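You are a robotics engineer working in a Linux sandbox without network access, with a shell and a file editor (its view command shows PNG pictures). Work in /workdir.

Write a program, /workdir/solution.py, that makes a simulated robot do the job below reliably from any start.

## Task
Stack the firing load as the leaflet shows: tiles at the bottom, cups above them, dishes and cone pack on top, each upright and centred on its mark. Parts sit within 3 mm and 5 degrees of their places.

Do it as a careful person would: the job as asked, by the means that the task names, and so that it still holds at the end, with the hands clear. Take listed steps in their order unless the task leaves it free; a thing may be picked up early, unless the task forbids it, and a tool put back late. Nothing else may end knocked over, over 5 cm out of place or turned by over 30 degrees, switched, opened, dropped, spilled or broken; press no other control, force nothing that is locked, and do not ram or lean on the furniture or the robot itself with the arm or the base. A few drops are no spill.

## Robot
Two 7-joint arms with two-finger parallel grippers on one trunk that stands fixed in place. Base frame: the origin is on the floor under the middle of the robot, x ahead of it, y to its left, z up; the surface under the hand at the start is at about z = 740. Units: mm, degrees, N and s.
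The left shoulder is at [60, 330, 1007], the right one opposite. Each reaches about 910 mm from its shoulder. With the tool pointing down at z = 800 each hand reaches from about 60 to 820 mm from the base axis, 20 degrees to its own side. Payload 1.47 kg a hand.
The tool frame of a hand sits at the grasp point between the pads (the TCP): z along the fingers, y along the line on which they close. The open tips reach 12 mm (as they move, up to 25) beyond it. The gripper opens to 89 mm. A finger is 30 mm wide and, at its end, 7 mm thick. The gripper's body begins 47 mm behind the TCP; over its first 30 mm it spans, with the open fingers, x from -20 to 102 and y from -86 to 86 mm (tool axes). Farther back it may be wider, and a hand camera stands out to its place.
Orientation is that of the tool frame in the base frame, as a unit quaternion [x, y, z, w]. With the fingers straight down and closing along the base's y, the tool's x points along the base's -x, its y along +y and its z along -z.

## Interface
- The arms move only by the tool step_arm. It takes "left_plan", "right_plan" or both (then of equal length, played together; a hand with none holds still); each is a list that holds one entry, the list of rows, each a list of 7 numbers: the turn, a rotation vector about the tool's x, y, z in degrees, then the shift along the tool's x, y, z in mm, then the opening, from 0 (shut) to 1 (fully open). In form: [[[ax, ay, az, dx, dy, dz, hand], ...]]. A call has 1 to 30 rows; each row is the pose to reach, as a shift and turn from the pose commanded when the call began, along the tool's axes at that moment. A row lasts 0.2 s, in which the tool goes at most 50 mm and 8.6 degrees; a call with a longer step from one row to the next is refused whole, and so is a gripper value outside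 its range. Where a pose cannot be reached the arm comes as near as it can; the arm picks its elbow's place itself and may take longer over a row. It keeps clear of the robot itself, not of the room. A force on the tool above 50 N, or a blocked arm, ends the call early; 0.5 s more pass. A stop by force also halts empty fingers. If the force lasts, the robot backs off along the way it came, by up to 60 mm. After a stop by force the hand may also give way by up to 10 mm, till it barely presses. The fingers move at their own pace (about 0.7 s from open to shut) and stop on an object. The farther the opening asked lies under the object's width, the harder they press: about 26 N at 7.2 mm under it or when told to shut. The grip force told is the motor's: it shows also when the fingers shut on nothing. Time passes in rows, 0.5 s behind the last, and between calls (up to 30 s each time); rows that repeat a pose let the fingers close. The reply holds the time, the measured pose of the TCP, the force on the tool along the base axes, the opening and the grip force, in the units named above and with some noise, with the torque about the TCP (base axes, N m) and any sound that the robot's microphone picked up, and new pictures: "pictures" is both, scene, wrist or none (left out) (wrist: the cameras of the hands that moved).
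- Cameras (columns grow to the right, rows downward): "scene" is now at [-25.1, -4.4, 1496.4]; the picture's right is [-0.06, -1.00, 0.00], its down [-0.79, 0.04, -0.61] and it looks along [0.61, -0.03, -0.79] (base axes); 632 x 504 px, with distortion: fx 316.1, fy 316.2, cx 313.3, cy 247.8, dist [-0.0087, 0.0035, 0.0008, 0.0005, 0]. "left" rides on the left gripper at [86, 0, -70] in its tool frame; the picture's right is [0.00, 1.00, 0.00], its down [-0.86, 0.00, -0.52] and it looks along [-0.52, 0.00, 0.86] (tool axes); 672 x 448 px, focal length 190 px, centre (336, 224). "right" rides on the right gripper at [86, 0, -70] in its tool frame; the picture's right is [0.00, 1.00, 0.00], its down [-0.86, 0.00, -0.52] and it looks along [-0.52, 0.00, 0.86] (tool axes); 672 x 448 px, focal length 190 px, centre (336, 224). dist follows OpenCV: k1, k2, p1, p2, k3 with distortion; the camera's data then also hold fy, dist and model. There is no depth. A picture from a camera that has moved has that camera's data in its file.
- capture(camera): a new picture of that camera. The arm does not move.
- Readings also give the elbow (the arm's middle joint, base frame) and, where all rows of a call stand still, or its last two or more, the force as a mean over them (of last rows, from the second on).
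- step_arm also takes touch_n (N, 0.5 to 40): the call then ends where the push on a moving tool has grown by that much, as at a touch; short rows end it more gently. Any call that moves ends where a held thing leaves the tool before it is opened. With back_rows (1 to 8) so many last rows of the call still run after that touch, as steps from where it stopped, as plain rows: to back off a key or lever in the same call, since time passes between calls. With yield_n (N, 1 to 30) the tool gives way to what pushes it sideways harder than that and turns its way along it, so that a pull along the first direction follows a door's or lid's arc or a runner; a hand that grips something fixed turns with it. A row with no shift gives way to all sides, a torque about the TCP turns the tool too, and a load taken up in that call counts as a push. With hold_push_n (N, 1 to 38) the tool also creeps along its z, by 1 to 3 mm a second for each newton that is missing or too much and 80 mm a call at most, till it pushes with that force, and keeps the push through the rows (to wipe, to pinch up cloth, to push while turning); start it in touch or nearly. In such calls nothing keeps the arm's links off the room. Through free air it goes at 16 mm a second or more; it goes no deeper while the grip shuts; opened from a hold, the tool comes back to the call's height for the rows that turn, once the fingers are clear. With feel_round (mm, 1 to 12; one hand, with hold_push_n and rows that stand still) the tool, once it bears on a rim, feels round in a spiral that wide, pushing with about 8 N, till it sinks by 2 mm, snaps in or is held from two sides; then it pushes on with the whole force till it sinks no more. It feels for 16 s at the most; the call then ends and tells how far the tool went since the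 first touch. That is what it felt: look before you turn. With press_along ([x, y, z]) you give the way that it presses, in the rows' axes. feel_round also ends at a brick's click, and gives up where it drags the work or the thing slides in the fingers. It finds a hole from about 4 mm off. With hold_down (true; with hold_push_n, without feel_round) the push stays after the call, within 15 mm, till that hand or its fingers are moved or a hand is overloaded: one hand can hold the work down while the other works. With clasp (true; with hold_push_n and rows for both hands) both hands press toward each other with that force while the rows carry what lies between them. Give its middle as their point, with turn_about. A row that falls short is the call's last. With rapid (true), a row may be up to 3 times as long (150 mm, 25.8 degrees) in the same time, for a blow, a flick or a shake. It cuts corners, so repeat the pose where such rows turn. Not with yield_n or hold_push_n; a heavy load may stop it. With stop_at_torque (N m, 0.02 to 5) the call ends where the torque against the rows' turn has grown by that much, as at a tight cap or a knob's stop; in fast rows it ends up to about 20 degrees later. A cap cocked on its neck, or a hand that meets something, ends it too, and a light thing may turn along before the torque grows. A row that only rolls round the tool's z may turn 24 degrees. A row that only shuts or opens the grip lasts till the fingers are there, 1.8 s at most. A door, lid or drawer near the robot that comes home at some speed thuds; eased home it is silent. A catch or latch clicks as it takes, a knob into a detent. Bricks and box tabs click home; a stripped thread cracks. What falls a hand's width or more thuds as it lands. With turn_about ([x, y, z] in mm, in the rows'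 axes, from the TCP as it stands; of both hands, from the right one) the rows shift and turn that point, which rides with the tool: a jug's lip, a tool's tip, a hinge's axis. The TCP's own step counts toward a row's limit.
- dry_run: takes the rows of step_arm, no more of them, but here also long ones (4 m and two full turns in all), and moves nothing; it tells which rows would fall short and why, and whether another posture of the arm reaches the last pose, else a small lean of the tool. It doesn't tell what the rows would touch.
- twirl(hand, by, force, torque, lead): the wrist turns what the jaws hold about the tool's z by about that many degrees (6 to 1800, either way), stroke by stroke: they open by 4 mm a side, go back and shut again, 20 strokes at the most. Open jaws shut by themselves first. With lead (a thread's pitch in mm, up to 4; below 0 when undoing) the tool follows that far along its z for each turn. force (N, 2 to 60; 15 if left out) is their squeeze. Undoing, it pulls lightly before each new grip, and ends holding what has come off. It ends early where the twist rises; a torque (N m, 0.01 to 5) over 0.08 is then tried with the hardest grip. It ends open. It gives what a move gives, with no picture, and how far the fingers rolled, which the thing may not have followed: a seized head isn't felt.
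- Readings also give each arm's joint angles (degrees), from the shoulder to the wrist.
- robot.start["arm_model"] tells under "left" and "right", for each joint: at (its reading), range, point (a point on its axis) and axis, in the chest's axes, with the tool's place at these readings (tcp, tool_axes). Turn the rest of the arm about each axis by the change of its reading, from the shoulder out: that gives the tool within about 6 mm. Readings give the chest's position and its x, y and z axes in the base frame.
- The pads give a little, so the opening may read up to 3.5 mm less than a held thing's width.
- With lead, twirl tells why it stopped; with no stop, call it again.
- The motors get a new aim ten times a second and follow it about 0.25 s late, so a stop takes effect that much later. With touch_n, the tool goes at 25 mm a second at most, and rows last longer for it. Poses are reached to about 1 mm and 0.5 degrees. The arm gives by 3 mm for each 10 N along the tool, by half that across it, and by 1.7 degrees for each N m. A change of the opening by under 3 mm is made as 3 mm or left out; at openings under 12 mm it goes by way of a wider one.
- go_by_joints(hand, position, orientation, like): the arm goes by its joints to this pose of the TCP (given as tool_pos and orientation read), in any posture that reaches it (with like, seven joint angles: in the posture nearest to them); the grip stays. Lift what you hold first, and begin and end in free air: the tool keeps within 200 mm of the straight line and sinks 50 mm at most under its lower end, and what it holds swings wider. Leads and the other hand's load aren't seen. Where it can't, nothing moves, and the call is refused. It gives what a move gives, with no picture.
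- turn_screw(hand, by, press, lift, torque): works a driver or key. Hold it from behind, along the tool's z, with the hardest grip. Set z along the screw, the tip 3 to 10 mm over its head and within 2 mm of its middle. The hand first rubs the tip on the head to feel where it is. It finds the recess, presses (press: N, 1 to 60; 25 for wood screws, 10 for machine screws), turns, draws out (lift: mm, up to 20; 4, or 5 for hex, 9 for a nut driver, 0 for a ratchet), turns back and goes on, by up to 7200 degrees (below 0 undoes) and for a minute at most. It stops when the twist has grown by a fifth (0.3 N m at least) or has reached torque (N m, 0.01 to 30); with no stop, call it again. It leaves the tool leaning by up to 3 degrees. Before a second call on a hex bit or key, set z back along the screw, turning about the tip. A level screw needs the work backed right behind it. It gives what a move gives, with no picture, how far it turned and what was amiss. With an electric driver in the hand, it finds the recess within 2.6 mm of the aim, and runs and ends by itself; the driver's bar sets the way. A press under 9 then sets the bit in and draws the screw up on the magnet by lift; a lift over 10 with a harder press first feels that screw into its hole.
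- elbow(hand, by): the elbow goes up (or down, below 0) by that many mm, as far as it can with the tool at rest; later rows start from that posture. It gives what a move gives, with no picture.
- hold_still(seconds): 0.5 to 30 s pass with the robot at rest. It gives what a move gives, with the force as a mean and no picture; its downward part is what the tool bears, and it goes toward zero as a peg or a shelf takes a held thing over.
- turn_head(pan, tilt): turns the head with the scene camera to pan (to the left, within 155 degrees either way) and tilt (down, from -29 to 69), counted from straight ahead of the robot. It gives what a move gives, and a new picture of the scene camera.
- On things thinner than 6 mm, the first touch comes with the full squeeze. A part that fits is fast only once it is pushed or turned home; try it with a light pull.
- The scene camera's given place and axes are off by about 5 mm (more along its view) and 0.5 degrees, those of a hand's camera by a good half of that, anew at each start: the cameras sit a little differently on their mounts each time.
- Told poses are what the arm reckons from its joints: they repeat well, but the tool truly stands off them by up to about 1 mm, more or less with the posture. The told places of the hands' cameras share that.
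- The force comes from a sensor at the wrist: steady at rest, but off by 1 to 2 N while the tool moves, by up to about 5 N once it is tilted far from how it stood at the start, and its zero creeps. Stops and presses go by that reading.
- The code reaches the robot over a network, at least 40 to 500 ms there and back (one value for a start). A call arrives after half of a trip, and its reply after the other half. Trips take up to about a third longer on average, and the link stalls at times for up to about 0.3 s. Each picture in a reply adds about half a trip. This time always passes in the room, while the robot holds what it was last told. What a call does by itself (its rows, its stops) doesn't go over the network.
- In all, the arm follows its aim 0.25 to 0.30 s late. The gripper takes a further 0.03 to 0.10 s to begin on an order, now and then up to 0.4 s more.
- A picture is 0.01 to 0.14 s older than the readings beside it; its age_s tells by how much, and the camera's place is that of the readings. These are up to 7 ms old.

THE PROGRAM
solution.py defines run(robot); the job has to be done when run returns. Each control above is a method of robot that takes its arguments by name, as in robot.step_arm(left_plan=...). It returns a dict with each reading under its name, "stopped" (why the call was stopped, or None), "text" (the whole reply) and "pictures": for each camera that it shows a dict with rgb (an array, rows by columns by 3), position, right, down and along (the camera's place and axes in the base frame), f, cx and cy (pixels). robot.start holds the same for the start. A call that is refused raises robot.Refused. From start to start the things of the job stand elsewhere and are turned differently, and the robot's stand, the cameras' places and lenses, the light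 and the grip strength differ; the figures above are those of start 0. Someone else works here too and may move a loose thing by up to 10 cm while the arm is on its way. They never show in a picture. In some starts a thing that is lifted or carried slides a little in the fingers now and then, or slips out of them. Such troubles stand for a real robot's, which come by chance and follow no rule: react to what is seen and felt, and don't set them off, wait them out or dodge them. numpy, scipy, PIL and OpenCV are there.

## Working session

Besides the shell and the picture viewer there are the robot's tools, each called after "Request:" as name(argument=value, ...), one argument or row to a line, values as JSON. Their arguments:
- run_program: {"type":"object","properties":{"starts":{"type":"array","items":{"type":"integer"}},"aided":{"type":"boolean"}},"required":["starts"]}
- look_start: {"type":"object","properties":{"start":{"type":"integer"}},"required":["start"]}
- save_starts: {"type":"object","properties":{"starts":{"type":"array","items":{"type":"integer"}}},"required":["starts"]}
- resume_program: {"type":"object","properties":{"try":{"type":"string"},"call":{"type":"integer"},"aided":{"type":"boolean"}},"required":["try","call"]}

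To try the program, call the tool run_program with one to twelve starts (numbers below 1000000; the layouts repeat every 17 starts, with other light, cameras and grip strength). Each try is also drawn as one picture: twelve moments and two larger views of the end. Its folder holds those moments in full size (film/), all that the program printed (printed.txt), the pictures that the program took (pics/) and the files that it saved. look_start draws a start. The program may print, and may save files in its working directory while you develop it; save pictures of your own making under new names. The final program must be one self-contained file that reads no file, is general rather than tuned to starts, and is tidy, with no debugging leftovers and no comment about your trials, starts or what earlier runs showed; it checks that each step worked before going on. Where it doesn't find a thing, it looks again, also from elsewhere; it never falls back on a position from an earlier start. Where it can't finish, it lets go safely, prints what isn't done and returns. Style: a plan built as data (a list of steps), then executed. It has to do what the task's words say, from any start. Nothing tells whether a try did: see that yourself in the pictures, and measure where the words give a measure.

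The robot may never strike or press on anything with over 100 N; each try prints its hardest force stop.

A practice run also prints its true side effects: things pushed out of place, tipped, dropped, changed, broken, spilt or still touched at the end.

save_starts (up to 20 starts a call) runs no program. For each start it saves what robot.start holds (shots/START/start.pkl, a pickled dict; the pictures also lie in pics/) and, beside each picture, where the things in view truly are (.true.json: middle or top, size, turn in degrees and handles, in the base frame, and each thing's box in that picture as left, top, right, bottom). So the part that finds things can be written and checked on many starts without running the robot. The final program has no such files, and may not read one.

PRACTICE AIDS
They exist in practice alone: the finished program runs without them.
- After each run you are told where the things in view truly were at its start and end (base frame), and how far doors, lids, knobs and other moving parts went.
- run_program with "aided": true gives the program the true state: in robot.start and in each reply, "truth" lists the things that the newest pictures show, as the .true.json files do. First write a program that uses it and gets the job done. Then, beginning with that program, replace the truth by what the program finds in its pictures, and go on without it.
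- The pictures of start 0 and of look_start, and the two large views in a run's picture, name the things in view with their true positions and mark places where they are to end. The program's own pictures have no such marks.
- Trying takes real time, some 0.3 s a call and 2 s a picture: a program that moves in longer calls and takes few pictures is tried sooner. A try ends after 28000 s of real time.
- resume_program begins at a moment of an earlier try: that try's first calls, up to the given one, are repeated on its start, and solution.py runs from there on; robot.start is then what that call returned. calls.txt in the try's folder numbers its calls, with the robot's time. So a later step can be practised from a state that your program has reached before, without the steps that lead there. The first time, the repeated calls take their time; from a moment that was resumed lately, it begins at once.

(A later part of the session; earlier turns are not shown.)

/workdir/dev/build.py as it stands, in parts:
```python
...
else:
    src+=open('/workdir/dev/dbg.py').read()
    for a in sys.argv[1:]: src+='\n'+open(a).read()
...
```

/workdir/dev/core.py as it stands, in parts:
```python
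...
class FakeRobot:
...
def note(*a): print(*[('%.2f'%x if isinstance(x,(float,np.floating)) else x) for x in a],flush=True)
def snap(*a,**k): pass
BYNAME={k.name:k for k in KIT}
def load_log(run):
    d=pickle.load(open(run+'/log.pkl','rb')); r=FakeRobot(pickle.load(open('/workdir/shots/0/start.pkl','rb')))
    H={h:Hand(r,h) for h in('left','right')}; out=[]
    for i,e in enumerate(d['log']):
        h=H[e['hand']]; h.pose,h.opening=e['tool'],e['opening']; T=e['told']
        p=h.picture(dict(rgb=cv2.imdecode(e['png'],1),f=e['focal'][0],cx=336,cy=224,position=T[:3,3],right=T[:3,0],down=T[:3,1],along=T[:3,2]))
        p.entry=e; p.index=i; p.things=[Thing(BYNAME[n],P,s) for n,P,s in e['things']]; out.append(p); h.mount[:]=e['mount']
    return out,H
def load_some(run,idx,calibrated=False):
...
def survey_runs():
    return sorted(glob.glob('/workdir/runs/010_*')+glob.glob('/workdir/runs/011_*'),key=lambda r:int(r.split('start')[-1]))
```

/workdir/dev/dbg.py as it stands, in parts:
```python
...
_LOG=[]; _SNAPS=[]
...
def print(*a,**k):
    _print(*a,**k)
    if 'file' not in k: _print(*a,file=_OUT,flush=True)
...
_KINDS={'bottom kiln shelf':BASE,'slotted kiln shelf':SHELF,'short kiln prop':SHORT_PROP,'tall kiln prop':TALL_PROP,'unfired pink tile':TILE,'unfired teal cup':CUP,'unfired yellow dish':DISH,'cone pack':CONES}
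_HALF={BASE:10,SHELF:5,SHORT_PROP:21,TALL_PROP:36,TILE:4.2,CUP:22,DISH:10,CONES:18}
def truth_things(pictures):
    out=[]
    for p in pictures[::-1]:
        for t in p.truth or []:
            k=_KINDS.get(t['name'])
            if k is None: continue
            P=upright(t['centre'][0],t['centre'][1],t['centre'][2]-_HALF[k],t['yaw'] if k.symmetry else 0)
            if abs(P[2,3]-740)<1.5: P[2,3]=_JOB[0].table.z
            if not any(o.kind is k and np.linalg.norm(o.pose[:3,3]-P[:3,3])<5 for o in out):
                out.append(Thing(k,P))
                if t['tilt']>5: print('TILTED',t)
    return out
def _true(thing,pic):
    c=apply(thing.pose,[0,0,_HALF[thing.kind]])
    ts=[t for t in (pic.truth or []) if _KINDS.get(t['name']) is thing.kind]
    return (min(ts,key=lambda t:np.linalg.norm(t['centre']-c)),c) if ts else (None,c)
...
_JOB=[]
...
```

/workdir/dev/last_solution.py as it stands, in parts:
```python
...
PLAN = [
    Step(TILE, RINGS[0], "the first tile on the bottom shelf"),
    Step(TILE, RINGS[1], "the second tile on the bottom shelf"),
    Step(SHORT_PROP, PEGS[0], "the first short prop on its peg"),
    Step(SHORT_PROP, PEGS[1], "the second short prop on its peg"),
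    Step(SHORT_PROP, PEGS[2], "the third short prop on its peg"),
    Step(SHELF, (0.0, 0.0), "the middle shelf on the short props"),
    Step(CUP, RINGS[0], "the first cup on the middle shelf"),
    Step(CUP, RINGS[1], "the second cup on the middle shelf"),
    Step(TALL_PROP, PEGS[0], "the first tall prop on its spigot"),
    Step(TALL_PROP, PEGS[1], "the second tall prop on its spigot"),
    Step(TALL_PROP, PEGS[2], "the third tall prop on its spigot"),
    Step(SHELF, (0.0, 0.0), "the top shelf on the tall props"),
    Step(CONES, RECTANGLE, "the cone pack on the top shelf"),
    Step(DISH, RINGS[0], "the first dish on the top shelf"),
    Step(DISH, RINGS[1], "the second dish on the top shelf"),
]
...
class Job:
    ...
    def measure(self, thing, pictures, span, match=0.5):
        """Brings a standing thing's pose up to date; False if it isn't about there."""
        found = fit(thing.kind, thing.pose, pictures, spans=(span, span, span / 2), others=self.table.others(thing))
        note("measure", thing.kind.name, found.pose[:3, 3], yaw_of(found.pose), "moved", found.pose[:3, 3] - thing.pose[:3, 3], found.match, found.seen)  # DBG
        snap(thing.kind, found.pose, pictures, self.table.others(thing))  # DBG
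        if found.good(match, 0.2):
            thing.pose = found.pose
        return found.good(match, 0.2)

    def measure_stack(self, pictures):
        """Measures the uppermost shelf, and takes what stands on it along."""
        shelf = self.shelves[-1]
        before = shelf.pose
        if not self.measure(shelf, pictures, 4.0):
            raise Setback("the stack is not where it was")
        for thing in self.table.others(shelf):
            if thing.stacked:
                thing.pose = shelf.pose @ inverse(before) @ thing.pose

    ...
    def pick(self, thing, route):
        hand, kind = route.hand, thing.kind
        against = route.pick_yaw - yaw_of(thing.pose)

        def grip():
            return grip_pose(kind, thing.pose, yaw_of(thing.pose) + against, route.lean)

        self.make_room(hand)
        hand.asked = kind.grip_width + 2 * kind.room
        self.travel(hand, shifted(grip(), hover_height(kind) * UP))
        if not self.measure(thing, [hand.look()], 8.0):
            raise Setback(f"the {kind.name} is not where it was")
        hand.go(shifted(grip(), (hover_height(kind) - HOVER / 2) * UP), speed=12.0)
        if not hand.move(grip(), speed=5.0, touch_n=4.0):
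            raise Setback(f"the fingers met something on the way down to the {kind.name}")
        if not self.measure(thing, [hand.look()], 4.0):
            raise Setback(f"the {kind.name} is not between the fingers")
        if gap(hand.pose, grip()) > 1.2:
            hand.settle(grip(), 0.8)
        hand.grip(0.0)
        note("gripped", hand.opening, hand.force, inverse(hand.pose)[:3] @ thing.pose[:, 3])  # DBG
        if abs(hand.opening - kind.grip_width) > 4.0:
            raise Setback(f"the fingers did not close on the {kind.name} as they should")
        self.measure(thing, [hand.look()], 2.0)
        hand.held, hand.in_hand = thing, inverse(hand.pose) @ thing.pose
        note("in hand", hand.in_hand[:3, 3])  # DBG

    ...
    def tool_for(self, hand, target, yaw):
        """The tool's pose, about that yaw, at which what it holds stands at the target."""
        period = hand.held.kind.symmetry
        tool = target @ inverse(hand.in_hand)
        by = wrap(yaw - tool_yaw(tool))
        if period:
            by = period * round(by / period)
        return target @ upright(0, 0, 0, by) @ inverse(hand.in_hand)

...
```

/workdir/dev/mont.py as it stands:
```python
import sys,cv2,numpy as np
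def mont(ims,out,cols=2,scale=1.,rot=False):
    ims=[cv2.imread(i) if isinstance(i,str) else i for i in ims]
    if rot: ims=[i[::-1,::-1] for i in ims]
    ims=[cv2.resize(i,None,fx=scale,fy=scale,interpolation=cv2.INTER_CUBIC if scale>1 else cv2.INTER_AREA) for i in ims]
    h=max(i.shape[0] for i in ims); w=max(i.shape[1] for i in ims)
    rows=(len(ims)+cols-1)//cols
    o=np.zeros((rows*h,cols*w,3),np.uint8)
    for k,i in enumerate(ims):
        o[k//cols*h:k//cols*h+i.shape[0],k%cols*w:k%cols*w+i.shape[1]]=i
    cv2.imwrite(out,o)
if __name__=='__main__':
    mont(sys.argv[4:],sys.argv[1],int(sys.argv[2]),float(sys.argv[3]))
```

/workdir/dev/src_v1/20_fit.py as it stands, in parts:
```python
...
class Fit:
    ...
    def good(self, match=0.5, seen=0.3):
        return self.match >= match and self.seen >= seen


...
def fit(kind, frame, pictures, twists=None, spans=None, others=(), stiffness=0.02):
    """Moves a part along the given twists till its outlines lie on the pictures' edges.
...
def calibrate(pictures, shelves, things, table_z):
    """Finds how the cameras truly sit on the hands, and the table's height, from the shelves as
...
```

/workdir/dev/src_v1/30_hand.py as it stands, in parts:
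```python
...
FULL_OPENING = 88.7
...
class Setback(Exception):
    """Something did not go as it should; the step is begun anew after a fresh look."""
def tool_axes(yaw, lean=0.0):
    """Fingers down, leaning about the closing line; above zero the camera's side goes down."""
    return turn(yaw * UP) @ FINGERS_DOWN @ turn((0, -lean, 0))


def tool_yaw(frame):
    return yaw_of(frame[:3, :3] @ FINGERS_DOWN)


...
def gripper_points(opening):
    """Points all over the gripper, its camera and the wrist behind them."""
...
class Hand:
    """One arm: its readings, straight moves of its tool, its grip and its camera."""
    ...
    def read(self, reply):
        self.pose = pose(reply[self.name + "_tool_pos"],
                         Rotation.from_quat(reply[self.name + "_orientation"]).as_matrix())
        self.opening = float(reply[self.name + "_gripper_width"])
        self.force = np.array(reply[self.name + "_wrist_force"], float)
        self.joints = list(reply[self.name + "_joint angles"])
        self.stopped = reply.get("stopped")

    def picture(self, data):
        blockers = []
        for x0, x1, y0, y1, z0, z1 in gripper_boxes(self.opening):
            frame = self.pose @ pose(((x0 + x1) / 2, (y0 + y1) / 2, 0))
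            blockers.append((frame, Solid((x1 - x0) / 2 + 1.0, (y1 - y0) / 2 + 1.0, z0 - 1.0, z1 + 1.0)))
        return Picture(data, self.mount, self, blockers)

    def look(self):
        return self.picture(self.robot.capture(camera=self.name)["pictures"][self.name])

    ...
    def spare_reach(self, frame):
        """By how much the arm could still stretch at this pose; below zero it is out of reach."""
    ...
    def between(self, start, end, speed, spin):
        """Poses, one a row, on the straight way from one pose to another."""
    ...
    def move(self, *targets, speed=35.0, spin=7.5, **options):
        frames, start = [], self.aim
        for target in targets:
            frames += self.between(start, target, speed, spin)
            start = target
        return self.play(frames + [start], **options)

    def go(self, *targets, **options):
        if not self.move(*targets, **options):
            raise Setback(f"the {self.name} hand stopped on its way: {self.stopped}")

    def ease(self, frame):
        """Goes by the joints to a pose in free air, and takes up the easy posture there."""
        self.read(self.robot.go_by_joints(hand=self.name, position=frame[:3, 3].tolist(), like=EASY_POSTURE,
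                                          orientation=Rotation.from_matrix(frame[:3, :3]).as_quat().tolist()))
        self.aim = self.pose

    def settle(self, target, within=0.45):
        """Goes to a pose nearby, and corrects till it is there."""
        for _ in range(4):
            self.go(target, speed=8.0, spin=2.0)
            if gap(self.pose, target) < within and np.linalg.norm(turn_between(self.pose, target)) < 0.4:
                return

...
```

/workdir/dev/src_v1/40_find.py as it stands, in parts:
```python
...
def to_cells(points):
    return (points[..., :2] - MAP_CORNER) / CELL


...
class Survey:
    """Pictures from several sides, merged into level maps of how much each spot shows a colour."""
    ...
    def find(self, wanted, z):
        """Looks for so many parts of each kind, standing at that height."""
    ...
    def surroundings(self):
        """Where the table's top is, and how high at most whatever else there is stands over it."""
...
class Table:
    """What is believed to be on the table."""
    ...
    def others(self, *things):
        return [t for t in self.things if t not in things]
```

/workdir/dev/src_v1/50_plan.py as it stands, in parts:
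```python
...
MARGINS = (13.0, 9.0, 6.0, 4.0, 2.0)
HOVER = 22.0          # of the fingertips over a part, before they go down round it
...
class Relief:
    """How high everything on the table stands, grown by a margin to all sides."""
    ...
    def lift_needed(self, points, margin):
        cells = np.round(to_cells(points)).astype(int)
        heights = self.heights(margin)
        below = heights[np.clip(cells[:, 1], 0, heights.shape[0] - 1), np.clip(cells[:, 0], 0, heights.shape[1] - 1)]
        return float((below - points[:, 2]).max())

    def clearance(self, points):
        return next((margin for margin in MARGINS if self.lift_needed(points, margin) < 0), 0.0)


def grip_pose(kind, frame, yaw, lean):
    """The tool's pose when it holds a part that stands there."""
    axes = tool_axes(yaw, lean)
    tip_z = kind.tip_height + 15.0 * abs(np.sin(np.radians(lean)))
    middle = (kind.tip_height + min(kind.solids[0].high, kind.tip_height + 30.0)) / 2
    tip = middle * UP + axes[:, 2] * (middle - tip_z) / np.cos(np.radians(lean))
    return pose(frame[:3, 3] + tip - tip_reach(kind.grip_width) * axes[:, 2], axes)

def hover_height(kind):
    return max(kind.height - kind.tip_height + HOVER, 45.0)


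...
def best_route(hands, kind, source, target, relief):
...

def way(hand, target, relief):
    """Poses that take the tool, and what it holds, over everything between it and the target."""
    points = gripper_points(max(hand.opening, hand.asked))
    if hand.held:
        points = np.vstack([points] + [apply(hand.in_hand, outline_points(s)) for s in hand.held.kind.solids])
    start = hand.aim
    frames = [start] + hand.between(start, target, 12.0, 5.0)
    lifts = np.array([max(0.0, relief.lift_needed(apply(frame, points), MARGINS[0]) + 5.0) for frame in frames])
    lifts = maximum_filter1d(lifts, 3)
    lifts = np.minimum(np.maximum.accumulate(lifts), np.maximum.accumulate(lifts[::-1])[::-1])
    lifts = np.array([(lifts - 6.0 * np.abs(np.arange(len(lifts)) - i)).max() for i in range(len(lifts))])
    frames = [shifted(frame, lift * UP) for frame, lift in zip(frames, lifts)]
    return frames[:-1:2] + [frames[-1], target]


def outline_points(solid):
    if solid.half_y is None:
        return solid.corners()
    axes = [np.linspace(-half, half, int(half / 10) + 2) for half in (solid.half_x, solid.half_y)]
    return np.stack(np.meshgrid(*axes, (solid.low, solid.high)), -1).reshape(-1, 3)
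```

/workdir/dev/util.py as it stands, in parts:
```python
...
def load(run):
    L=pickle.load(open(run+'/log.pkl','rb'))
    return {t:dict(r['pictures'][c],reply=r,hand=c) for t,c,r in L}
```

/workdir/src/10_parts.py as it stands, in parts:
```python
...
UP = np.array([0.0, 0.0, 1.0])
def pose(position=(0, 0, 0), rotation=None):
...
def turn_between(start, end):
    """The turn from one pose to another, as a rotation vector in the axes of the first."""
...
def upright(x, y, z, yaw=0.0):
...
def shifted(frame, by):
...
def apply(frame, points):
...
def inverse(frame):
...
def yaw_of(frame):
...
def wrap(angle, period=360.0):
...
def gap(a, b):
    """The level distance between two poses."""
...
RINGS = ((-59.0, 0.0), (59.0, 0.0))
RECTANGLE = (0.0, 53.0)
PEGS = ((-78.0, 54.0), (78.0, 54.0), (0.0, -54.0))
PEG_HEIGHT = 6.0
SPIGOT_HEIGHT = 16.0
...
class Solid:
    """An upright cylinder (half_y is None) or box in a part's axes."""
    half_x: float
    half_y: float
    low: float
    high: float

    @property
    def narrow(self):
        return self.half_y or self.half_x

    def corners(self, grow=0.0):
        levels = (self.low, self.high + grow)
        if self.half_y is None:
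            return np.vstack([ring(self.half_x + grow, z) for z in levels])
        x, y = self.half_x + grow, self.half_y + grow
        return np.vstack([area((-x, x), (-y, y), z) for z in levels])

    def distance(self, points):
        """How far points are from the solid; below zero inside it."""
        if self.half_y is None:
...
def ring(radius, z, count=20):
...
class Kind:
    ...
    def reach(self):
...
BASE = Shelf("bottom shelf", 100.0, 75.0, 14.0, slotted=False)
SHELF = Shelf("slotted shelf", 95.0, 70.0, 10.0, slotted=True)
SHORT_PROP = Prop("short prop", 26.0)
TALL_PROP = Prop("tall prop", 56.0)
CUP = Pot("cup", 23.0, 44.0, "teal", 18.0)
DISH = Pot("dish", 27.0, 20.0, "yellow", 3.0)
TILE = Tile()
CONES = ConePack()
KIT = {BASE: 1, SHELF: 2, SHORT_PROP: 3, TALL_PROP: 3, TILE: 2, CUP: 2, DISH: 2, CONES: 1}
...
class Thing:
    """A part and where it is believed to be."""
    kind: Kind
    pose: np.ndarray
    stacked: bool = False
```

```bash
cd /workdir; python3 - <<'EOF'
p='src/50_plan.py'; s=open(p).read()
i=s.index("def way(hand, target, relief):"); j=s.index("def outline_points")
s=s[:i]+'''def free_spots(kind, table, relief):
    """Poses on the bare table at which a part would stand with room round it."""
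    for x in np.arange(400.0, 641.0, 40.0):
        for y in np.arange(-360.0, 361.0, 40.0):
            for yaw in (0.0, 45.0, 90.0, 135.0) if kind.symmetry else (0.0,):
                spot = upright(x, y, table.z, yaw)
                points = apply(spot, outline_points(kind.solids[0], 20.0))
                cells = np.round(to_cells(points)).astype(int)
                if table.top[cells[:, 1], cells[:, 0]].all() and relief.lift_needed(points, MARGINS[0]) < 1.0:
                    yield spot


def way(hand, target, relief):
    """Poses that take the tool, and what it holds, to the target: over the things on the table,
    and before those that are too tall for that."""
    points = gripper_points(max(hand.opening, hand.asked))
    if hand.held:
        points = np.vstack([points] + [apply(hand.in_hand, outline_points(s)) for s in hand.held.kind.solids])
    start, ways = hand.aim, []
    for limit in (np.inf, 660.0, 620.0, 580.0, 540.0, 500.0, 460.0):
        pulls = [max(0.0, end[0, 3] - limit) for end in (start, target)]
        if ways and not any(pulls):
            continue
        corners = [start, shifted(start, (-pulls[0], 0, 0)), shifted(target, (-pulls[1], 0, 0)), target]
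        frames = [start] + [frame for a, b in zip(corners, corners[1:]) for frame in hand.between(a, b, 12.0, 5.0)]
        lifts, margins = np.array([relief.way_over(apply(frame, points)) for frame in frames]).T
        lifts = maximum_filter1d(lifts, 3)
        lifts = np.minimum(np.maximum.accumulate(lifts), np.maximum.accumulate(lifts[::-1])[::-1])
        lifts = np.array([(lifts - 6.0 * np.abs(np.arange(len(lifts)) - i)).max() for i in range(len(lifts))])
        frames = [shifted(frame, lift * UP) for frame, lift in zip(frames, lifts)]
        shortfall = max(0.0, 5.0 - min(hand.spare_reach(frame) for frame in frames))
        cost = (max(frame[2, 3] for frame in frames) + 0.2 * sum(pulls) + 30.0 * shortfall
                + np.sum(60.0 / (margins + 0.01) - 60.0 / (MARGINS[0] + 0.01)))
        ways.append((cost, margins.min(), frames))
    _, margin, frames = min(ways, key=lambda option: option[0])
    if not margin:
        raise Setback(f"the {hand.name} hand has no free way")
    return frames[:-1:2] + [frames[-1], target]


def outline_points(solid, grow=0.0):
    if solid.half_y is None:
        return np.vstack([solid.corners(grow), ring(solid.half_x / 2, solid.low, 6)])
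    axes = [np.linspace(-half, half, int(half / 10) + 2) for half in (solid.half_x + grow, solid.half_y + grow)]
    return np.stack(np.meshgrid(*axes, (solid.low, solid.high)), -1).reshape(-1, 3)


'''
s=s.replace('''        return next((margin for margin in MARGINS if self.lift_needed(points, margin) < 0), 0.0)
''','''        return next((margin for margin in MARGINS if self.lift_needed(points, margin) < 0), 0.0)

    def way_over(self, points):
        """The lift that takes the points over everything, and the widest margin that allows one."""
        for margin in MARGINS:
            lift = max(0.0, self.lift_needed(points, margin) + 5.0)
            if points[:, 2].min() + lift < self.table.z + 230.0 or not lift:
                return lift, margin
        return 0.0, 0.0
''')
open(p,'w').write(s)
EOF
cat > src/60_job.py <<'EOF'
# ------------------------------------------------------------------------------------------
# The job
# ------------------------------------------------------------------------------------------

@dataclass(frozen=True)
class Place:
    """Put a part on a shelf (0 is the bottom one), at a spot in the shelf's axes, so high over it."""
    words: str
    kind: Kind
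    level: int
    spot: tuple = (0.0, 0.0)
    rise: float = 0.0


@dataclass(frozen=True)
class Review:
    """Look whether everything on a shelf still stands as it should."""
    words: str
    level: int


PLAN = [
    Place("the first tile on the bottom shelf", TILE, 0, RINGS[0]),
    Place("the second tile on the bottom shelf", TILE, 0, RINGS[1]),
    Place("the first short prop on its peg", SHORT_PROP, 0, PEGS[0]),
    Place("the second short prop on its peg", SHORT_PROP, 0, PEGS[1]),
    Place("the third short prop on its peg", SHORT_PROP, 0, PEGS[2]),
    Review("the check of the bottom shelf", 0),
    Place("the middle shelf on the short props", SHELF, 0, rise=SHORT_PROP.shoulder),
    Place("the first cup on the middle shelf", CUP, 1, RINGS[0]),
    Place("the second cup on the middle shelf", CUP, 1, RINGS[1]),
    Place("the first tall prop on its spigot", TALL_PROP, 1, PEGS[0]),
    Place("the second tall prop on its spigot", TALL_PROP, 1, PEGS[1]),
    Place("the third tall prop on its spigot", TALL_PROP, 1, PEGS[2]),
    Review("the check of the middle shelf", 1),
    Place("the top shelf on the tall props", SHELF, 1, rise=TALL_PROP.shoulder),
    Place("the cone pack on the top shelf", CONES, 2, RECTANGLE),
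    Place("the first dish on the top shelf", DISH, 2, RINGS[0]),
    Place("the second dish on the top shelf", DISH, 2, RINGS[1]),
    Review("the check of the top shelf", 2),
]

# Poses of the left tool (x, y, height over the table, yaw, lean); the right one's are mirrored.
PARKED = (400.0, 440.0, 290.0, 30.0, 0.0)
VIEWS = ((500.0, 380.0, 230.0, 20.0, 0.0), (600.0, 330.0, 210.0, 90.0, 0.0), (600.0, 260.0, 200.0, 180.0, -20.0),
         (560.0, 150.0, 200.0, 265.0, 0.0), (540.0, 40.0, 190.0, 110.0, -15.0), (580.0, 60.0, 190.0, 0.0, 20.0))
OTHER_VIEWS = ((430.0, 300.0, 200.0, 60.0, 0.0), (480.0, 400.0, 200.0, 150.0, 0.0), (450.0, 200.0, 200.0, 220.0, 0.0),
               (440.0, 60.0, 200.0, 70.0, 0.0))
ATTEMPTS = 6


class Job:
    def __init__(self, robot):
        self.robot = robot
        self.hands = [Hand(robot, "left"), Hand(robot, "right")]
        self.table = Table()
        self.base = None
        self.done = {}          # for each step that is done, the thing that it placed

    # The stack

    @property
    def shelves(self):
        return [self.base] + [thing for thing in self.done.values() if thing and thing.kind is SHELF]

    def place_of(self, step):
        """Midway between the mark on the shelf and where the mark would be on a flawless stack."""
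        shelf = self.shelves[step.level]
        flawless = shifted(self.base.pose, (shelf.pose[2, 3] - self.base.pose[2, 3]) * UP)
        middle = upright(*(shelf.pose[:3, 3] + flawless[:3, 3]) / 2,
                         yaw_of(flawless) + wrap(yaw_of(shelf.pose) - yaw_of(flawless)) / 2)
        return middle @ pose((*step.spot, shelf.kind.height + step.rise))

    def misfit(self, step, thing):
        """How far a thing stands off its place, in mm and in degrees."""
        place, period = self.place_of(step), thing.kind.symmetry
        return gap(place, thing.pose), abs(wrap(yaw_of(place) - yaw_of(thing.pose), period)) if period else 0.0

    # Moving about

    def station(self, hand, x, y, height, yaw, lean):
        return pose((x, hand.side * y, self.table.z + height), tool_axes(hand.side * yaw, lean))

    def travel(self, hand, target):
        hand.go(*way(hand, target, Relief(self.table, [hand.held])))

    def park(self, hand):
        parked = self.station(hand, *PARKED)
        if gap(hand.pose, parked) > 5:
            self.travel(hand, parked)
        if hand.cramped:
            note("easing", hand.name, hand.joints)  # DBG
            hand.ease(parked)

    def make_room(self, hand):
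        for other in self.hands:
            if other is not hand or hand.cramped:
                self.park(other)

    # Looking round

    def look_round(self, views):
        pictures = []
        relief, points = Relief(self.table), gripper_points(FULL_OPENING)
        for hand in self.hands:
            self.make_room(hand)
            hand.asked = FULL_OPENING
            for view in views:
                station = self.station(hand, *view)
                while relief.way_over(apply(station, points))[1] < MARGINS[0] and station[0, 3] > 400:
                    station = shifted(station, (-15.0, 0, 0))
                self.travel(hand, station)
                pictures.append(hand.look())
                tag(pictures[-1], "survey")  # DBG
        return pictures

    def prepare(self):
        for hand in self.hands:
            hand.ease(self.station(hand, *PARKED))
        pictures = self.look_round(VIEWS)
        shelves = Survey(pictures, self.table.z).find({BASE: 1, SHELF: 2}, self.table.z)
        self.table.z = calibrate(pictures, shelves, shelves, self.table.z)
        self.survey(pictures)

    def survey(self, pictures=None):
        """Finds all things anew; if some are missing, with more pictures from elsewhere."""
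        pictures = pictures or self.look_round(VIEWS)
        if not self.take_stock(pictures):
            self.take_stock(pictures + self.look_round(OTHER_VIEWS))

    def take_stock(self, pictures):
        table = self.table
        stacked = [t for t in self.done.values() if t]
        if stacked:
            self.measure_stack(self.nearest(pictures, self.base), 8.0)
            self.confirm(len(self.shelves) - 1, pictures)
            stacked = [self.base] + [t for t in self.done.values() if t]
        survey = Survey(pictures, table.z, stacked)

        def missing(kinds):
            return {kind: KIT[kind] - sum(t.kind is kind for t in survey.things) for kind in kinds}

        for kinds in ((BASE, SHELF), (CUP, DISH, TILE, CONES), (TALL_PROP, SHORT_PROP)):
            survey.find(missing(kinds), table.z)
        table.things = survey.things
        self.base = next((t for t in table.things if t.kind is BASE), None)
        for shelf in self.shelves[-1:] + [t for t in table.things if t.kind is SHELF and t not in stacked]:
            if shelf:
                survey.find(missing(KIT), shelf.pose[2, 3] + shelf.kind.height)
        table.top, table.bulk = survey.surroundings()
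        note("stock", missing(KIT).values())  # DBG
        check_stock(table, pictures)  # DBG
        return not any(missing(KIT).values())

    @staticmethod
    def nearest(pictures, thing):
        return sorted(pictures, key=lambda picture: gap(picture.camera, thing.pose))[:6]

    def measure(self, thing, pictures, span, match=0.3):
        """Brings a standing thing's pose up to date; False if it isn't about there."""
        found = fit(thing.kind, thing.pose, pictures, spans=(span, span, span / 2), others=self.table.others(thing))
        note("measure", thing.kind.name, found.pose[:3, 3], yaw_of(found.pose), "moved", found.pose[:3, 3] - thing.pose[:3, 3], found.match, found.seen, true_of(thing, pictures[-1], found.pose))  # DBG
        snap(thing.kind, found.pose, pictures, self.table.others(thing))  # DBG
        if found.good(match, 0.2):
            thing.pose = found.pose
        return found.good(match, 0.2)

    def measure_stack(self, pictures, span=4.0):
        """Measures the uppermost shelf, and takes the rest of the stack along."""
        shelf = self.shelves[-1]
        before = shelf.pose
        if not self.measure(shelf, pictures, span, 0.45):
            raise Setback("the stack is not where it was")
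        for thing in [self.base, *self.done.values()]:
            if thing and thing is not shelf:
                thing.pose = shelf.pose @ inverse(before) @ thing.pose

    def confirm(self, level, pictures):
        """Measures what stands on a shelf, and reopens the steps whose things are off their places."""
        for step, thing in list(self.done.items()):
            if thing and step.level == level:
                there = self.measure(thing, self.nearest(pictures, thing), 5.0, 0.25)
                note("  confirm", step.words, there, self.misfit(step, thing))  # DBG
                if not there or np.any(np.array(self.misfit(step, thing)) > (2.5, 3.5)):
                    print("REOPENED", step.words, there, self.misfit(step, thing))  # DBG
                    del self.done[step]
                    self.done.pop(Review, None)

    def review(self, step):
        shelf = self.shelves[step.level]
        hand = self.hands[0] if shelf.pose[1, 3] > 0 else self.hands[1]
        self.make_room(hand)
        hand.asked = FULL_OPENING
        pictures = []
        x, y = min(shelf.pose[0, 3] - 10.0, 640.0), hand.side * shelf.pose[1, 3]
        height = shelf.pose[2, 3] - self.table.z + 110.0
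        for yaw in (0.0, 90.0):
            self.travel(hand, self.station(hand, x, y, height, yaw, 0.0))
            pictures.append(hand.look())
            tag(pictures[-1], "review", shelf)  # DBG
        self.measure_stack(pictures)
        count = len(self.done)
        self.confirm(step.level, pictures)
        if len(self.done) < count:
            raise Setback("something is off its place")
        self.done[step] = None

    # One part from here to there

    def routes(self, step):
        target = self.place_of(step)
        loose = [t for t in self.table.things if t.kind is step.kind and t not in self.done.values()]
        if not loose:
            raise Setback(f"no {step.kind.name} is to be seen")
        in_the_way = [t for t in loose if gap(t.pose, target) < 2 * t.kind.reach and t.pose[2, 3] > target[2, 3] - 5]
        options = [(best_route(self.hands, t.kind, t.pose, target, Relief(self.table, [t])), t)
                   for t in in_the_way or loose]
        return sorted(options, key=lambda option: option[0].cost)

    def relay(self, thing, target):
        """Moves a thing to a free spot from which a hand can take it to the target."""
        kind, relief = thing.kind, Relief(self.table, [thing])
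        spots = sorted(free_spots(kind, self.table, relief), key=lambda s: gap(s, thing.pose) + gap(s, target) + s[0, 3])
        options = []
        for spot in spots[:40]:
            first = best_route(self.hands, kind, thing.pose, spot, relief)
            if np.isfinite(first.cost):
                options.append((first.cost + best_route(self.hands, kind, spot, target, relief).cost, first, spot))
            if sum(np.isfinite(option[0]) for option in options) > 5:
                break
        cost, route, spot = min(options, key=lambda option: option[0], default=(np.inf, None, None))
        if not np.isfinite(cost):
            raise Setback(f"no hand can bring the {kind.name} to its place")
        print("RELAY", kind.name, thing.pose[:3, 3], spot[:3, 3], yaw_of(spot), cost)  # DBG
        self.pick(thing, route)
        self.put_aside(route.hand, spot, route.place_yaw)

    def pick(self, thing, route):
        hand, kind = route.hand, thing.kind
        against = route.pick_yaw - yaw_of(thing.pose)

        def grip():
            return grip_pose(kind, thing.pose, yaw_of(thing.pose) + against, route.lean)

        self.make_room(hand)
        hand.asked = kind.grip_width + 2 * kind.room
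        self.travel(hand, shifted(grip(), hover_height(kind) * UP))
        if not self.measure(thing, [tag(hand.look(), "hover", thing)], 8.0, 0.45):
            raise Setback(f"the {kind.name} is not where it was")
        hand.go(shifted(grip(), (hover_height(kind) - HOVER / 2) * UP), speed=12.0)
        if not hand.move(grip(), speed=5.0, touch_n=4.0):
            raise Setback(f"the fingers met something on the way down to the {kind.name}")
        if not self.measure(thing, [tag(hand.look(), "round", thing)], 4.0):
            raise Setback(f"the {kind.name} is not between the fingers")
        if gap(hand.pose, grip()) > 1.2:
            hand.settle(grip(), 0.8)
        hand.grip(0.0)
        note("gripped", hand.opening, hand.force, inverse(hand.pose)[:3] @ thing.pose[:, 3])  # DBG
        if abs(hand.opening - kind.grip_width) > 4.0:
            raise Setback(f"the fingers did not close on the {kind.name} as they should")
        self.measure(thing, [tag(hand.look(), "gripped", thing)], 2.0)
        hand.held, hand.in_hand = thing, inverse(hand.pose) @ thing.pose
        note("in hand", hand.in_hand[:3, 3])  # DBG
        hand.go(shifted(hand.aim, 15.0 * UP), speed=8.0)
        self.check_hold(hand, tag(hand.look(), "lifted", thing))

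    def check_hold(self, hand, picture):
        thing = hand.held
        axes = hand.pose[:3, :3]
        twists = np.array([[*axes[:, 0], 0, 0, 0], [*axes[:, 2], 0, 0, 0], [0, 0, 0, *axes[:, 1]]])
        found = fit(thing.kind, hand.pose @ hand.in_hand, [picture], twists, (6.0, 6.0, 8.0))
        now = inverse(hand.pose) @ found.pose
        thing.pose = hand.pose @ hand.in_hand
        note("hold", thing.kind.name, now[:3, 3] - hand.in_hand[:3, 3], turn_between(hand.in_hand, now), found.match, found.seen, hand.opening, true_of(thing, picture))  # DBG
        snap(thing.kind, found.pose, [picture])  # DBG
        true_hold(hand, picture)  # DBG

    def tool_for(self, hand, target, yaw):
        """The tool's pose, about that yaw, at which what it holds stands at the target."""
        period = hand.held.kind.symmetry
        tool = target @ inverse(hand.in_hand)
        by = wrap(yaw - tool_yaw(tool))
        if period:
            by = period * round(by / period)
        return target @ upright(0, 0, 0, by) @ inverse(hand.in_hand)

    def lower(self, hand, seat, force=3.0):
        """Goes straight down till it touches; tells how far over the seat the tool then is."""
        hand.move(shifted(hand.aim, (seat[2, 3] - 8.0 - hand.aim[2, 3]) * UP), speed=1.2, touch_n=force)
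        note("down", force, hand.pose[:3, 3] - seat[:3, 3], hand.force)  # DBG
        return hand.pose[2, 3] - seat[2, 3]

    def let_go(self, hand, resting):
        """Opens the fingers, lifts them clear and gives a picture of the thing."""
        thing = hand.held
        thing.pose = resting
        tag(hand.look(), "down", thing)  # DBG
        hand.grip(thing.kind.grip_width + 2 * thing.kind.room)
        hand.held = None
        hand.go(shifted(hand.aim, hover_height(thing.kind) * UP), speed=12.0)
        return tag(hand.look(), "after", thing)

    def put_aside(self, hand, spot, yaw):
        thing, tool = hand.held, self.tool_for(hand, spot, yaw)
        self.travel(hand, shifted(tool, 20.0 * UP))
        self.lower(hand, tool)
        if not self.measure(thing, [self.let_go(hand, spot)], 8.0, 0.45):
            raise Setback(f"the {thing.kind.name} is not where it was put")

    def place(self, step):
        route, thing = self.routes(step)[0]
        if not np.isfinite(route.cost):
            self.relay(thing, self.place_of(step))
            return
        hand, kind = route.hand, thing.kind
        note("=====", step.words, hand.name, route.cost, route.lean, route.pick_yaw, route.place_yaw)  # DBG
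        self.pick(thing, route)

        def tool(height):
            return shifted(self.tool_for(hand, self.place_of(step), route.place_yaw), height * UP)

        engage = SPIGOT_HEIGHT if kind is SHELF else PEG_HEIGHT if isinstance(kind, Prop) else 0.0
        self.travel(hand, tool(engage + 20.0))
        picture = tag(hand.look(), "over", thing)
        self.check_hold(hand, picture)
        if kind is not SHELF:
            self.measure_stack([picture])
        hand.settle(tool(engage + 3.0))
        picture = tag(hand.look(), "aligned", thing)
        self.check_hold(hand, picture)
        if kind is not SHELF:
            self.measure_stack([picture])
        note("aligned", hand.pose[:3, 3] - tool(0)[:3, 3], hand.force)  # DBG
        if self.lower(hand, tool(0)) > 1.5 and engage:
            tag(hand.look(), "stuck", thing)  # DBG
            high = self.lower(hand, tool(0), 8.0)
            print("EARLY", kind.name, "then", high, hand.force)  # DBG
        picture = self.let_go(hand, self.place_of(step))
        self.measure(thing, [picture], 4.0)
        self.done[step] = thing
        report(self, step, thing, picture)  # DBG

    def recover(self):
        for hand in self.hands:
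            if hand.held and hand.opening > hand.held.kind.grip_width - 4:
                thing = hand.held
                tag(hand.look(), "kept", thing)  # DBG
                hand.move(shifted(hand.aim, 25 * UP), speed=8.0)
                relief = Relief(self.table, [thing])
                spot = min(free_spots(thing.kind, self.table, relief), key=lambda s: gap(s, hand.pose) + abs(s[0, 3] - 500))
                self.put_aside(hand, spot, tool_yaw(hand.pose))
                continue
            if hand.held:
                tag(hand.look(), "dropped", hand.held)  # DBG
            hand.held = None
            hand.grip(max(hand.opening + 14, 40))
            hand.move(shifted(hand.aim, 50 * UP), speed=12.0)
        self.survey()


def run(robot):
    job = Job(robot)
    job.prepare()
    setbacks = dict.fromkeys(PLAN, 0)
    while len(job.done) < len(PLAN):
        step = next(step for step in PLAN if step not in job.done)
        try:
            job.place(step) if isinstance(step, Place) else job.review(step)
        except Setback as setback:
            print("SETBACK", step.words, "-", setback)
            setbacks[step] += 1
            if setbacks[step] > 2:
                break
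            job.recover()
    for hand in job.hands:
        job.park(hand)
    print("DONE", len(job.done), "of", len(PLAN))
EOF
python3 - <<'EOF'
p='/workdir/src/30_hand.py'; s=open(p).read()
s=s.replace('''    def picture(self, data):''','''    @property
    def cramped(self):
        """Whether the arm is in a posture in which a joint's stop limits its reach."""
        return self.joints[1] < 0 and self.joints[0] > 0

    def picture(self, data):''')
open(p,'w').write(s)
p='/workdir/src/10_parts.py'; s=open(p).read()
s=s.replace("    stacked: bool = False\n","")
open(p,'w').write(s)
p='/workdir/dev/dbg.py'; s=open(p).read()
i=s.index("def truth_things"); j=s.index("_JOB=[]")
s=s[:i]+'''def _true(thing,pic,P=None):
    c=apply(thing.pose if P is None else P,[0,0,_HALF[thing.kind]])
    ts=[t for t in (pic.truth or []) if _KINDS.get(t['name']) is thing.kind]
    return (min(ts,key=lambda t:np.linalg.norm(t['centre']-c)),c) if ts else (None,c)
def true_of(thing,pic,P=None):
    t,c=_true(thing,pic,P)
    return '| true %s yaw %s tilt %s d %s'%(t['centre'],t['yaw'],t['tilt'],np.round(t['centre']-c,1)) if t else ''
def true_hold(hand,pic):
    t,c=_true(hand.held,pic)
    if t and (np.linalg.norm(t['centre']-c)>2.8 or t['tilt']>2.5):
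        print('SLID',hand.held.kind.name,'pic',pic.index,_LOG[pic.index]['tag'],np.round(hand.pose[:3,:3].T@(t['centre']-c),1),t['tilt'],t['yaw'])
        if CHEAT: hand.in_hand=inverse(hand.pose)@shifted(hand.held.pose,t['centre']-c)
CHEAT=True
def check_stock(table,pictures):
    seen=[]
    for p in pictures[::-1]:
        for t in p.truth or []:
            k=_KINDS.get(t['name'])
            if k is None or any(np.linalg.norm(np.subtract(t['centre'],o))<5 for o in seen): continue
            seen.append(t['centre'])
            d=min([np.linalg.norm(apply(o.pose,[0,0,_HALF[k]])-t['centre']) for o in table.things if o.kind is k]+[999])
            if d>4 or t['tilt']>4: print('UNFOUND',t['name'],t['centre'],t['yaw'],t['tilt'],round(d))
def report(job,step,thing,pic):
    t,c=_true(thing,pic)
    if t:
        d=np.subtract(t['centre'],apply(job.place_of(step),[0,0,_HALF[thing.kind]]))
        note('placed',step.words,job.misfit(step,thing),'true',d.round(1),t['tilt'])
        if np.linalg.norm(d)>2.6 or t['tilt']>1.5: print('OFF',step.words,d.round(1),t['tilt'],np.round(job.misfit(step,thing),1))
def tag(pic,name,thing=None):
    e=_LOG[pic.index]; e['tag']=name
    e['thing']=next((i for i,t in enumerate(_JOB[0].table.things) if t is thing),None)
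    return pic
def _logged_look(self):
    r=self.robot.capture(camera=self.name)
    p=self.picture(r['pictures'][self.name]); p.index=len(_LOG); p.truth=r.get('truth')
    job=_JOB[0]; ts=job.table.things
    _LOG.append(dict(hand=self.name,tool=self.pose.copy(),opening=self.opening,told=p.told,focal=p.focal,mount=self.mount.copy(),
        png=cv2.imencode('.png',p.rgb)[1],held=self.held.kind.name if self.held else None,in_hand=self.in_hand,tag='',truth=p.truth,
        thing=None,force=self.force,joints=self.joints,
        things=[(t.kind.name,t.pose.copy(),t is job.base or t in job.done.values()) for t in ts],z=job.table.z))
    return p
Hand.look=_logged_look
'''+s[j:]
open(p,'w').write(s)
p='/workdir/dev/core.py'; s=open(p).read()
s=s.replace("Thing(BYNAME[n],P,s)","Thing(BYNAME[n],P)")
s=s.replace("def snap(*a,**k): pass","def snap(*a,**k): pass\ndef tag(p,*a): return p\ndef true_of(*a): return ''\ndef check_stock(*a): pass\ndef true_hold(*a): pass\ndef report(*a): pass")
open(p,'w').write(s)
EOF
python3 dev/build.py; python3 - <<'EOF'
import pickle,glob,numpy as np
for r in sorted(glob.glob('/workdir/runs/010_*')):
    d=pickle.load(open(r+'/log.pkl','rb'))['log']
    J=np.array([e['joints'] for e in d]); print(r,J.min(0),J.max(0),(J[:,1]<0).sum())
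EOF
```

```text
1599 lines
/workdir/runs/010_start1 [-158.3  -59.5   23.2   56.1  -69.5   23.7 -166.8] [ 21.7  67.9 148.3 163.2  44.   80.5 115.6] 55
/workdir/runs/010_start2 [-110.6  -45.5   13.2   45.1  -80.9   33.3 -139.4] [ 38.8  75.7 143.6 152.9  43.   88.9 127. ] 9
/workdir/runs/010_start3 [ -94.1    7.3   32.    51.7  -77.6   31.8 -150.3] [ 12.6  79.3 104.4 142.  -14.6  93.4 115.1] 0
/workdir/runs/010_start5 [ -94.4    7.3   47.1   56.   -85.4   33.1 -135.5] [ 21.7  79.9 114.  155.4 -15.1 104.4 132.5] 0
```

```bash
cd /workdir; cat > dev/tables.py <<'EOF'
import sys; sys.path.insert(0,'/workdir/dev')
from core import *
import core
core.note=lambda *a:None
out={}
for run in survey_runs()[int(sys.argv[1])::2]:
    P,H=load_some(run,range(12)); s=int(run.split('start')[-1])
    S=Survey(P,740.); sh=S.find({BASE:1,SHELF:2},740.)
    z=calibrate(P,sh,sh,740.)
    S=Survey(P,z,sh)
    for g in ((CUP,DISH,TILE,CONES),(TALL_PROP,SHORT_PROP)): S.find({k:KIT[k] for k in g},z)
    top,B=S.surroundings()
    pickle.dump(dict(z=z,things=[(t.kind.name,t.pose) for t in S.things],top=top,bulk=B),open('/workdir/dev/table%02d.pkl'%s,'wb'))
EOF
cat > dev/dry.py <<'EOF'
import sys; sys.path.insert(0,'/workdir/dev')
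from core import *
import core,time
L=[]
core.note=lambda *a:L.append(a)
def play(self,frames,**o):
    if 'touch_n' in o and self.held: frames=[shifted(frames[-1],8*UP)]
    self.pose=self.aim=frames[-1]; self.stopped=None
    self.opening=self.asked if self.asked>0 else W[0]
    sp=min(self.spare_reach(f) for f in frames)
    if sp<0: print('   REACH',self.name,round(sp),frames[-1][:3,3])
    if self.held: H.append(max((f@self.in_hand)[2,3] for f in frames)-740)
    return True
W=[0];H=[]
Hand.play=play; Hand.look=lambda s:None; Hand.cramped=False
Job.measure=lambda *a,**k:True
Job.check_hold=lambda *a:None
Job.confirm=lambda *a:None
_pick=Job.pick
def pick(self,thing,route):
    W[0]=thing.kind.grip_width; H.clear(); _pick(self,thing,route)
Job.pick=pick
for s in [int(a) for a in sys.argv[1:]]:
    d=pickle.load(open('/workdir/dev/table%02d.pkl'%s,'rb'))
    job=Job(FakeRobot(pickle.load(open('/workdir/shots/0/start.pkl','rb'))))
    T=job.table; T.z,T.top,T.bulk=d['z'],d['top'],d['bulk']; T.things=[Thing(BYNAME[n],P) for n,P in d['things']]
    job.base=next(t for t in T.things if t.kind is BASE)
    for h in job.hands: h.pose=h.aim=job.station(h,*PARKED)
    t0=time.process_time(); out=[]
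    try:
        while len(job.done)<len(PLAN):
            step=next(x for x in PLAN if x not in job.done); L.clear()
            job.place(step) if isinstance(step,Place) else job.review(step)
            for a in L:
                if a[0]=='=====': out.append('%s%.1f/%d/h%d'%(a[2][0],a[3],a[4],max(H)))
            if step.words.startswith('the check'): job.look_round(VIEWS); job.look_round(OTHER_VIEWS)
    except Setback as e: print('SETBACK',step.words,e)
    print(s,'%.0fs'%(time.process_time()-t0),*out)
EOF
export OMP_NUM_THREADS=1; (python3 dev/tables.py 0 &  python3 dev/tables.py 1; wait); (python3 dev/dry.py 1 2 3 4 5 6 7 8 > dev/d0.txt 2>&1 &  python3 dev/dry.py 9 10 11 12 13 14 15 16 > dev/d1.txt 2>&1; wait); cat dev/d0.txt dev/d1.txt | cut -c1-260
```

```text
1 7s l0.2/0/h63 r0.4/0/h63 r0.3/0/h59 l0.2/0/h87 r0.4/0/h40 l0.8/0/h77 l0.1/0/h70 r0.1/0/h76 r0.3/0/h77 l0.1/0/h76 l0.1/0/h77 r1.0/0/h145 r0.4/0/h146 r0.2/0/h173 r0.2/0/h173
2 5s l0.1/0/h63 l0.3/0/h63 l0.1/0/h74 l0.4/0/h92 l0.2/0/h43 l1.2/0/h77 l0.1/0/h78 l0.4/0/h92 l0.1/0/h83 l0.3/0/h79 l0.6/0/h95 r3.2/-20/h144 l0.7/0/h137 r0.7/8/h137 l1.8/20/h173
3 5s r0.2/0/h63 r0.2/0/h63 r0.7/8/h77 r0.2/0/h55 l0.1/0/h55 r0.7/0/h77 l0.1/0/h78 r0.1/0/h70 r0.8/8/h116 r0.1/0/h114 l0.1/0/h76 l2.3/-14/h144 r0.9/0/h136 r0.1/0/h143 r0.1/0/h136
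RELAY slotted shelf [ 684.6  -183.14  740.15] [600.   -80.   740.15] 0.0 1.053388598434312
4 5s l0.1/0/h62 l0.1/0/h62 l0.2/0/h42 l0.5/0/h86 l0.5/0/h70 l1.2/0/h76 l0.1/0/h76 l0.1/0/h70 l0.0/0/h114 l0.0/0/h114 l0.1/0/h77 l1.0/0/h145 l0.7/0/h142 l0.1/0/h142 l0.8/8/h136
5 6s r0.2/0/h34 r0.7/0/h34 r0.2/0/h42 r0.3/0/h43 r0.1/0/h40 r0.9/0/h77 r0.1/0/h70 r0.1/0/h77 r0.2/0/h115 l0.2/0/h114 r0.1/0/h79 l1.0/0/h144 l0.2/0/h147 r0.1/0/h173 r0.1/0/h147
6 8s r0.3/0/h62 r0.1/0/h62 l0.2/0/h47 l3.5/25/h71 l0.1/0/h90 l0.9/0/h76 r0.1/0/h77 l0.1/0/h76 l0.2/0/h75 l2.6/14/h225 l0.1/0/h82 r1.0/0/h143 l8.8/25/h135 r0.2/0/h135 l1.8/0/h143
7 5s r0.1/0/h63 l0.2/0/h62 l0.1/0/h40 r0.4/0/h40 l0.5/0/h40 l0.9/0/h77 r0.1/0/h78 r0.9/8/h76 r0.1/0/h79 l0.0/0/h79 l0.2/0/h95 r1.2/0/h144 l0.3/0/h136 r0.1/0/h136 r0.8/8/h156
8 5s l0.1/0/h62 r0.3/0/h63 l0.1/0/h42 r0.2/0/h42 l0.4/0/h40 l1.1/0/h76 r0.1/0/h76 r0.1/0/h70 l0.1/0/h115 r0.1/0/h96 l0.1/0/h78 r1.2/0/h143 l2.3/0/h143 r0.1/0/h136 r0.1/0/h136
9 7s l0.2/0/h90 r0.2/0/h91 l0.3/0/h42 l0.3/0/h91 r0.7/0/h90 r0.8/0/h92 l0.1/0/h76 r0.1/0/h76 l0.8/0/h80 l0.2/0/h76 l0.1/0/h83 l1.0/0/h145 r0.6/0/h143 r1.4/-14/h172 r0.2/0/h143
10 5s l0.1/0/h63 l0.2/0/h34 l0.0/0/h91 l0.1/0/h42 l0.3/0/h40 r0.7/0/h77 l0.1/0/h76 r0.1/0/h70 l0.1/0/h94 l0.2/0/h114 l0.1/0/h77 l1.3/0/h147 l0.6/0/h136 l0.1/0/h143 r0.1/0/h136
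11 5s l0.3/0/h43 l0.3/0/h39 l0.5/0/h42 l0.1/0/h42 r0.4/0/h40 r0.8/0/h76 l0.1/0/h70 r0.1/0/h78 l0.5/0/h114 l0.1/0/h114 l0.1/0/h76 l1.1/0/h145 r6.3/-25/h136 l0.7/8/h136 r0.1/0/h136
12 5s r0.1/0/h62 r0.3/0/h62 l0.1/0/h42 r0.4/0/h41 l0.2/0/h39 r0.7/0/h75 l0.1/0/h76 r0.1/0/h69 l0.1/0/h114 r0.1/0/h115 l0.1/0/h79 l1.0/0/h145 l1.1/-8/h135 r0.8/8/h135 r0.1/0/h135
13 6s l0.3/0/h92 r0.1/0/h34 l3.4/0/h91 r0.1/0/h41 l0.4/0/h71 l1.2/0/h93 r0.7/8/h70 r0.1/0/h70 l0.7/8/h115 r0.8/8/h115 l1.1/8/h76 r5.2/-8/h145 l4.5/-25/h136 r0.7/8/h144 r0.1/0/h136
14 5s r0.2/0/h34 l0.8/0/h42 l0.1/0/h56 l0.1/0/h71 l2.7/20/h48 l0.9/0/h92 r0.1/0/h70 l1.2/14/h76 r0.1/0/h78 l0.0/0/h77 l0.7/8/h77 r2.2/-8/h143 l1.6/8/h136 r0.1/0/h136 r1.2/14/h173
15 6s r2.1/20/h62 r0.2/0/h90 r2.9/-25/h41 l0.2/0/h41 l0.7/8/h40 r1.9/-8/h76 r1.7/20/h70 r0.1/0/h77 r3.6/-25/h82 r0.3/0/h76 l1.2/14/h80 l2.2/-14/h144 r1.1/0/h145 r2.2/-20/h172 r0.2/0/h143
16 4s r0.1/0/h55 l0.2/0/h34 l0.1/0/h43 l0.6/0/h42 l0.1/0/h40 l0.7/0/h77 l0.1/0/h70 r0.1/0/h70 l0.1/0/h114 r0.1/0/h82 l0.1/0/h76 r1.2/0/h143 l2.3/20/h152 r0.1/0/h144 r0.1/0/h136
```

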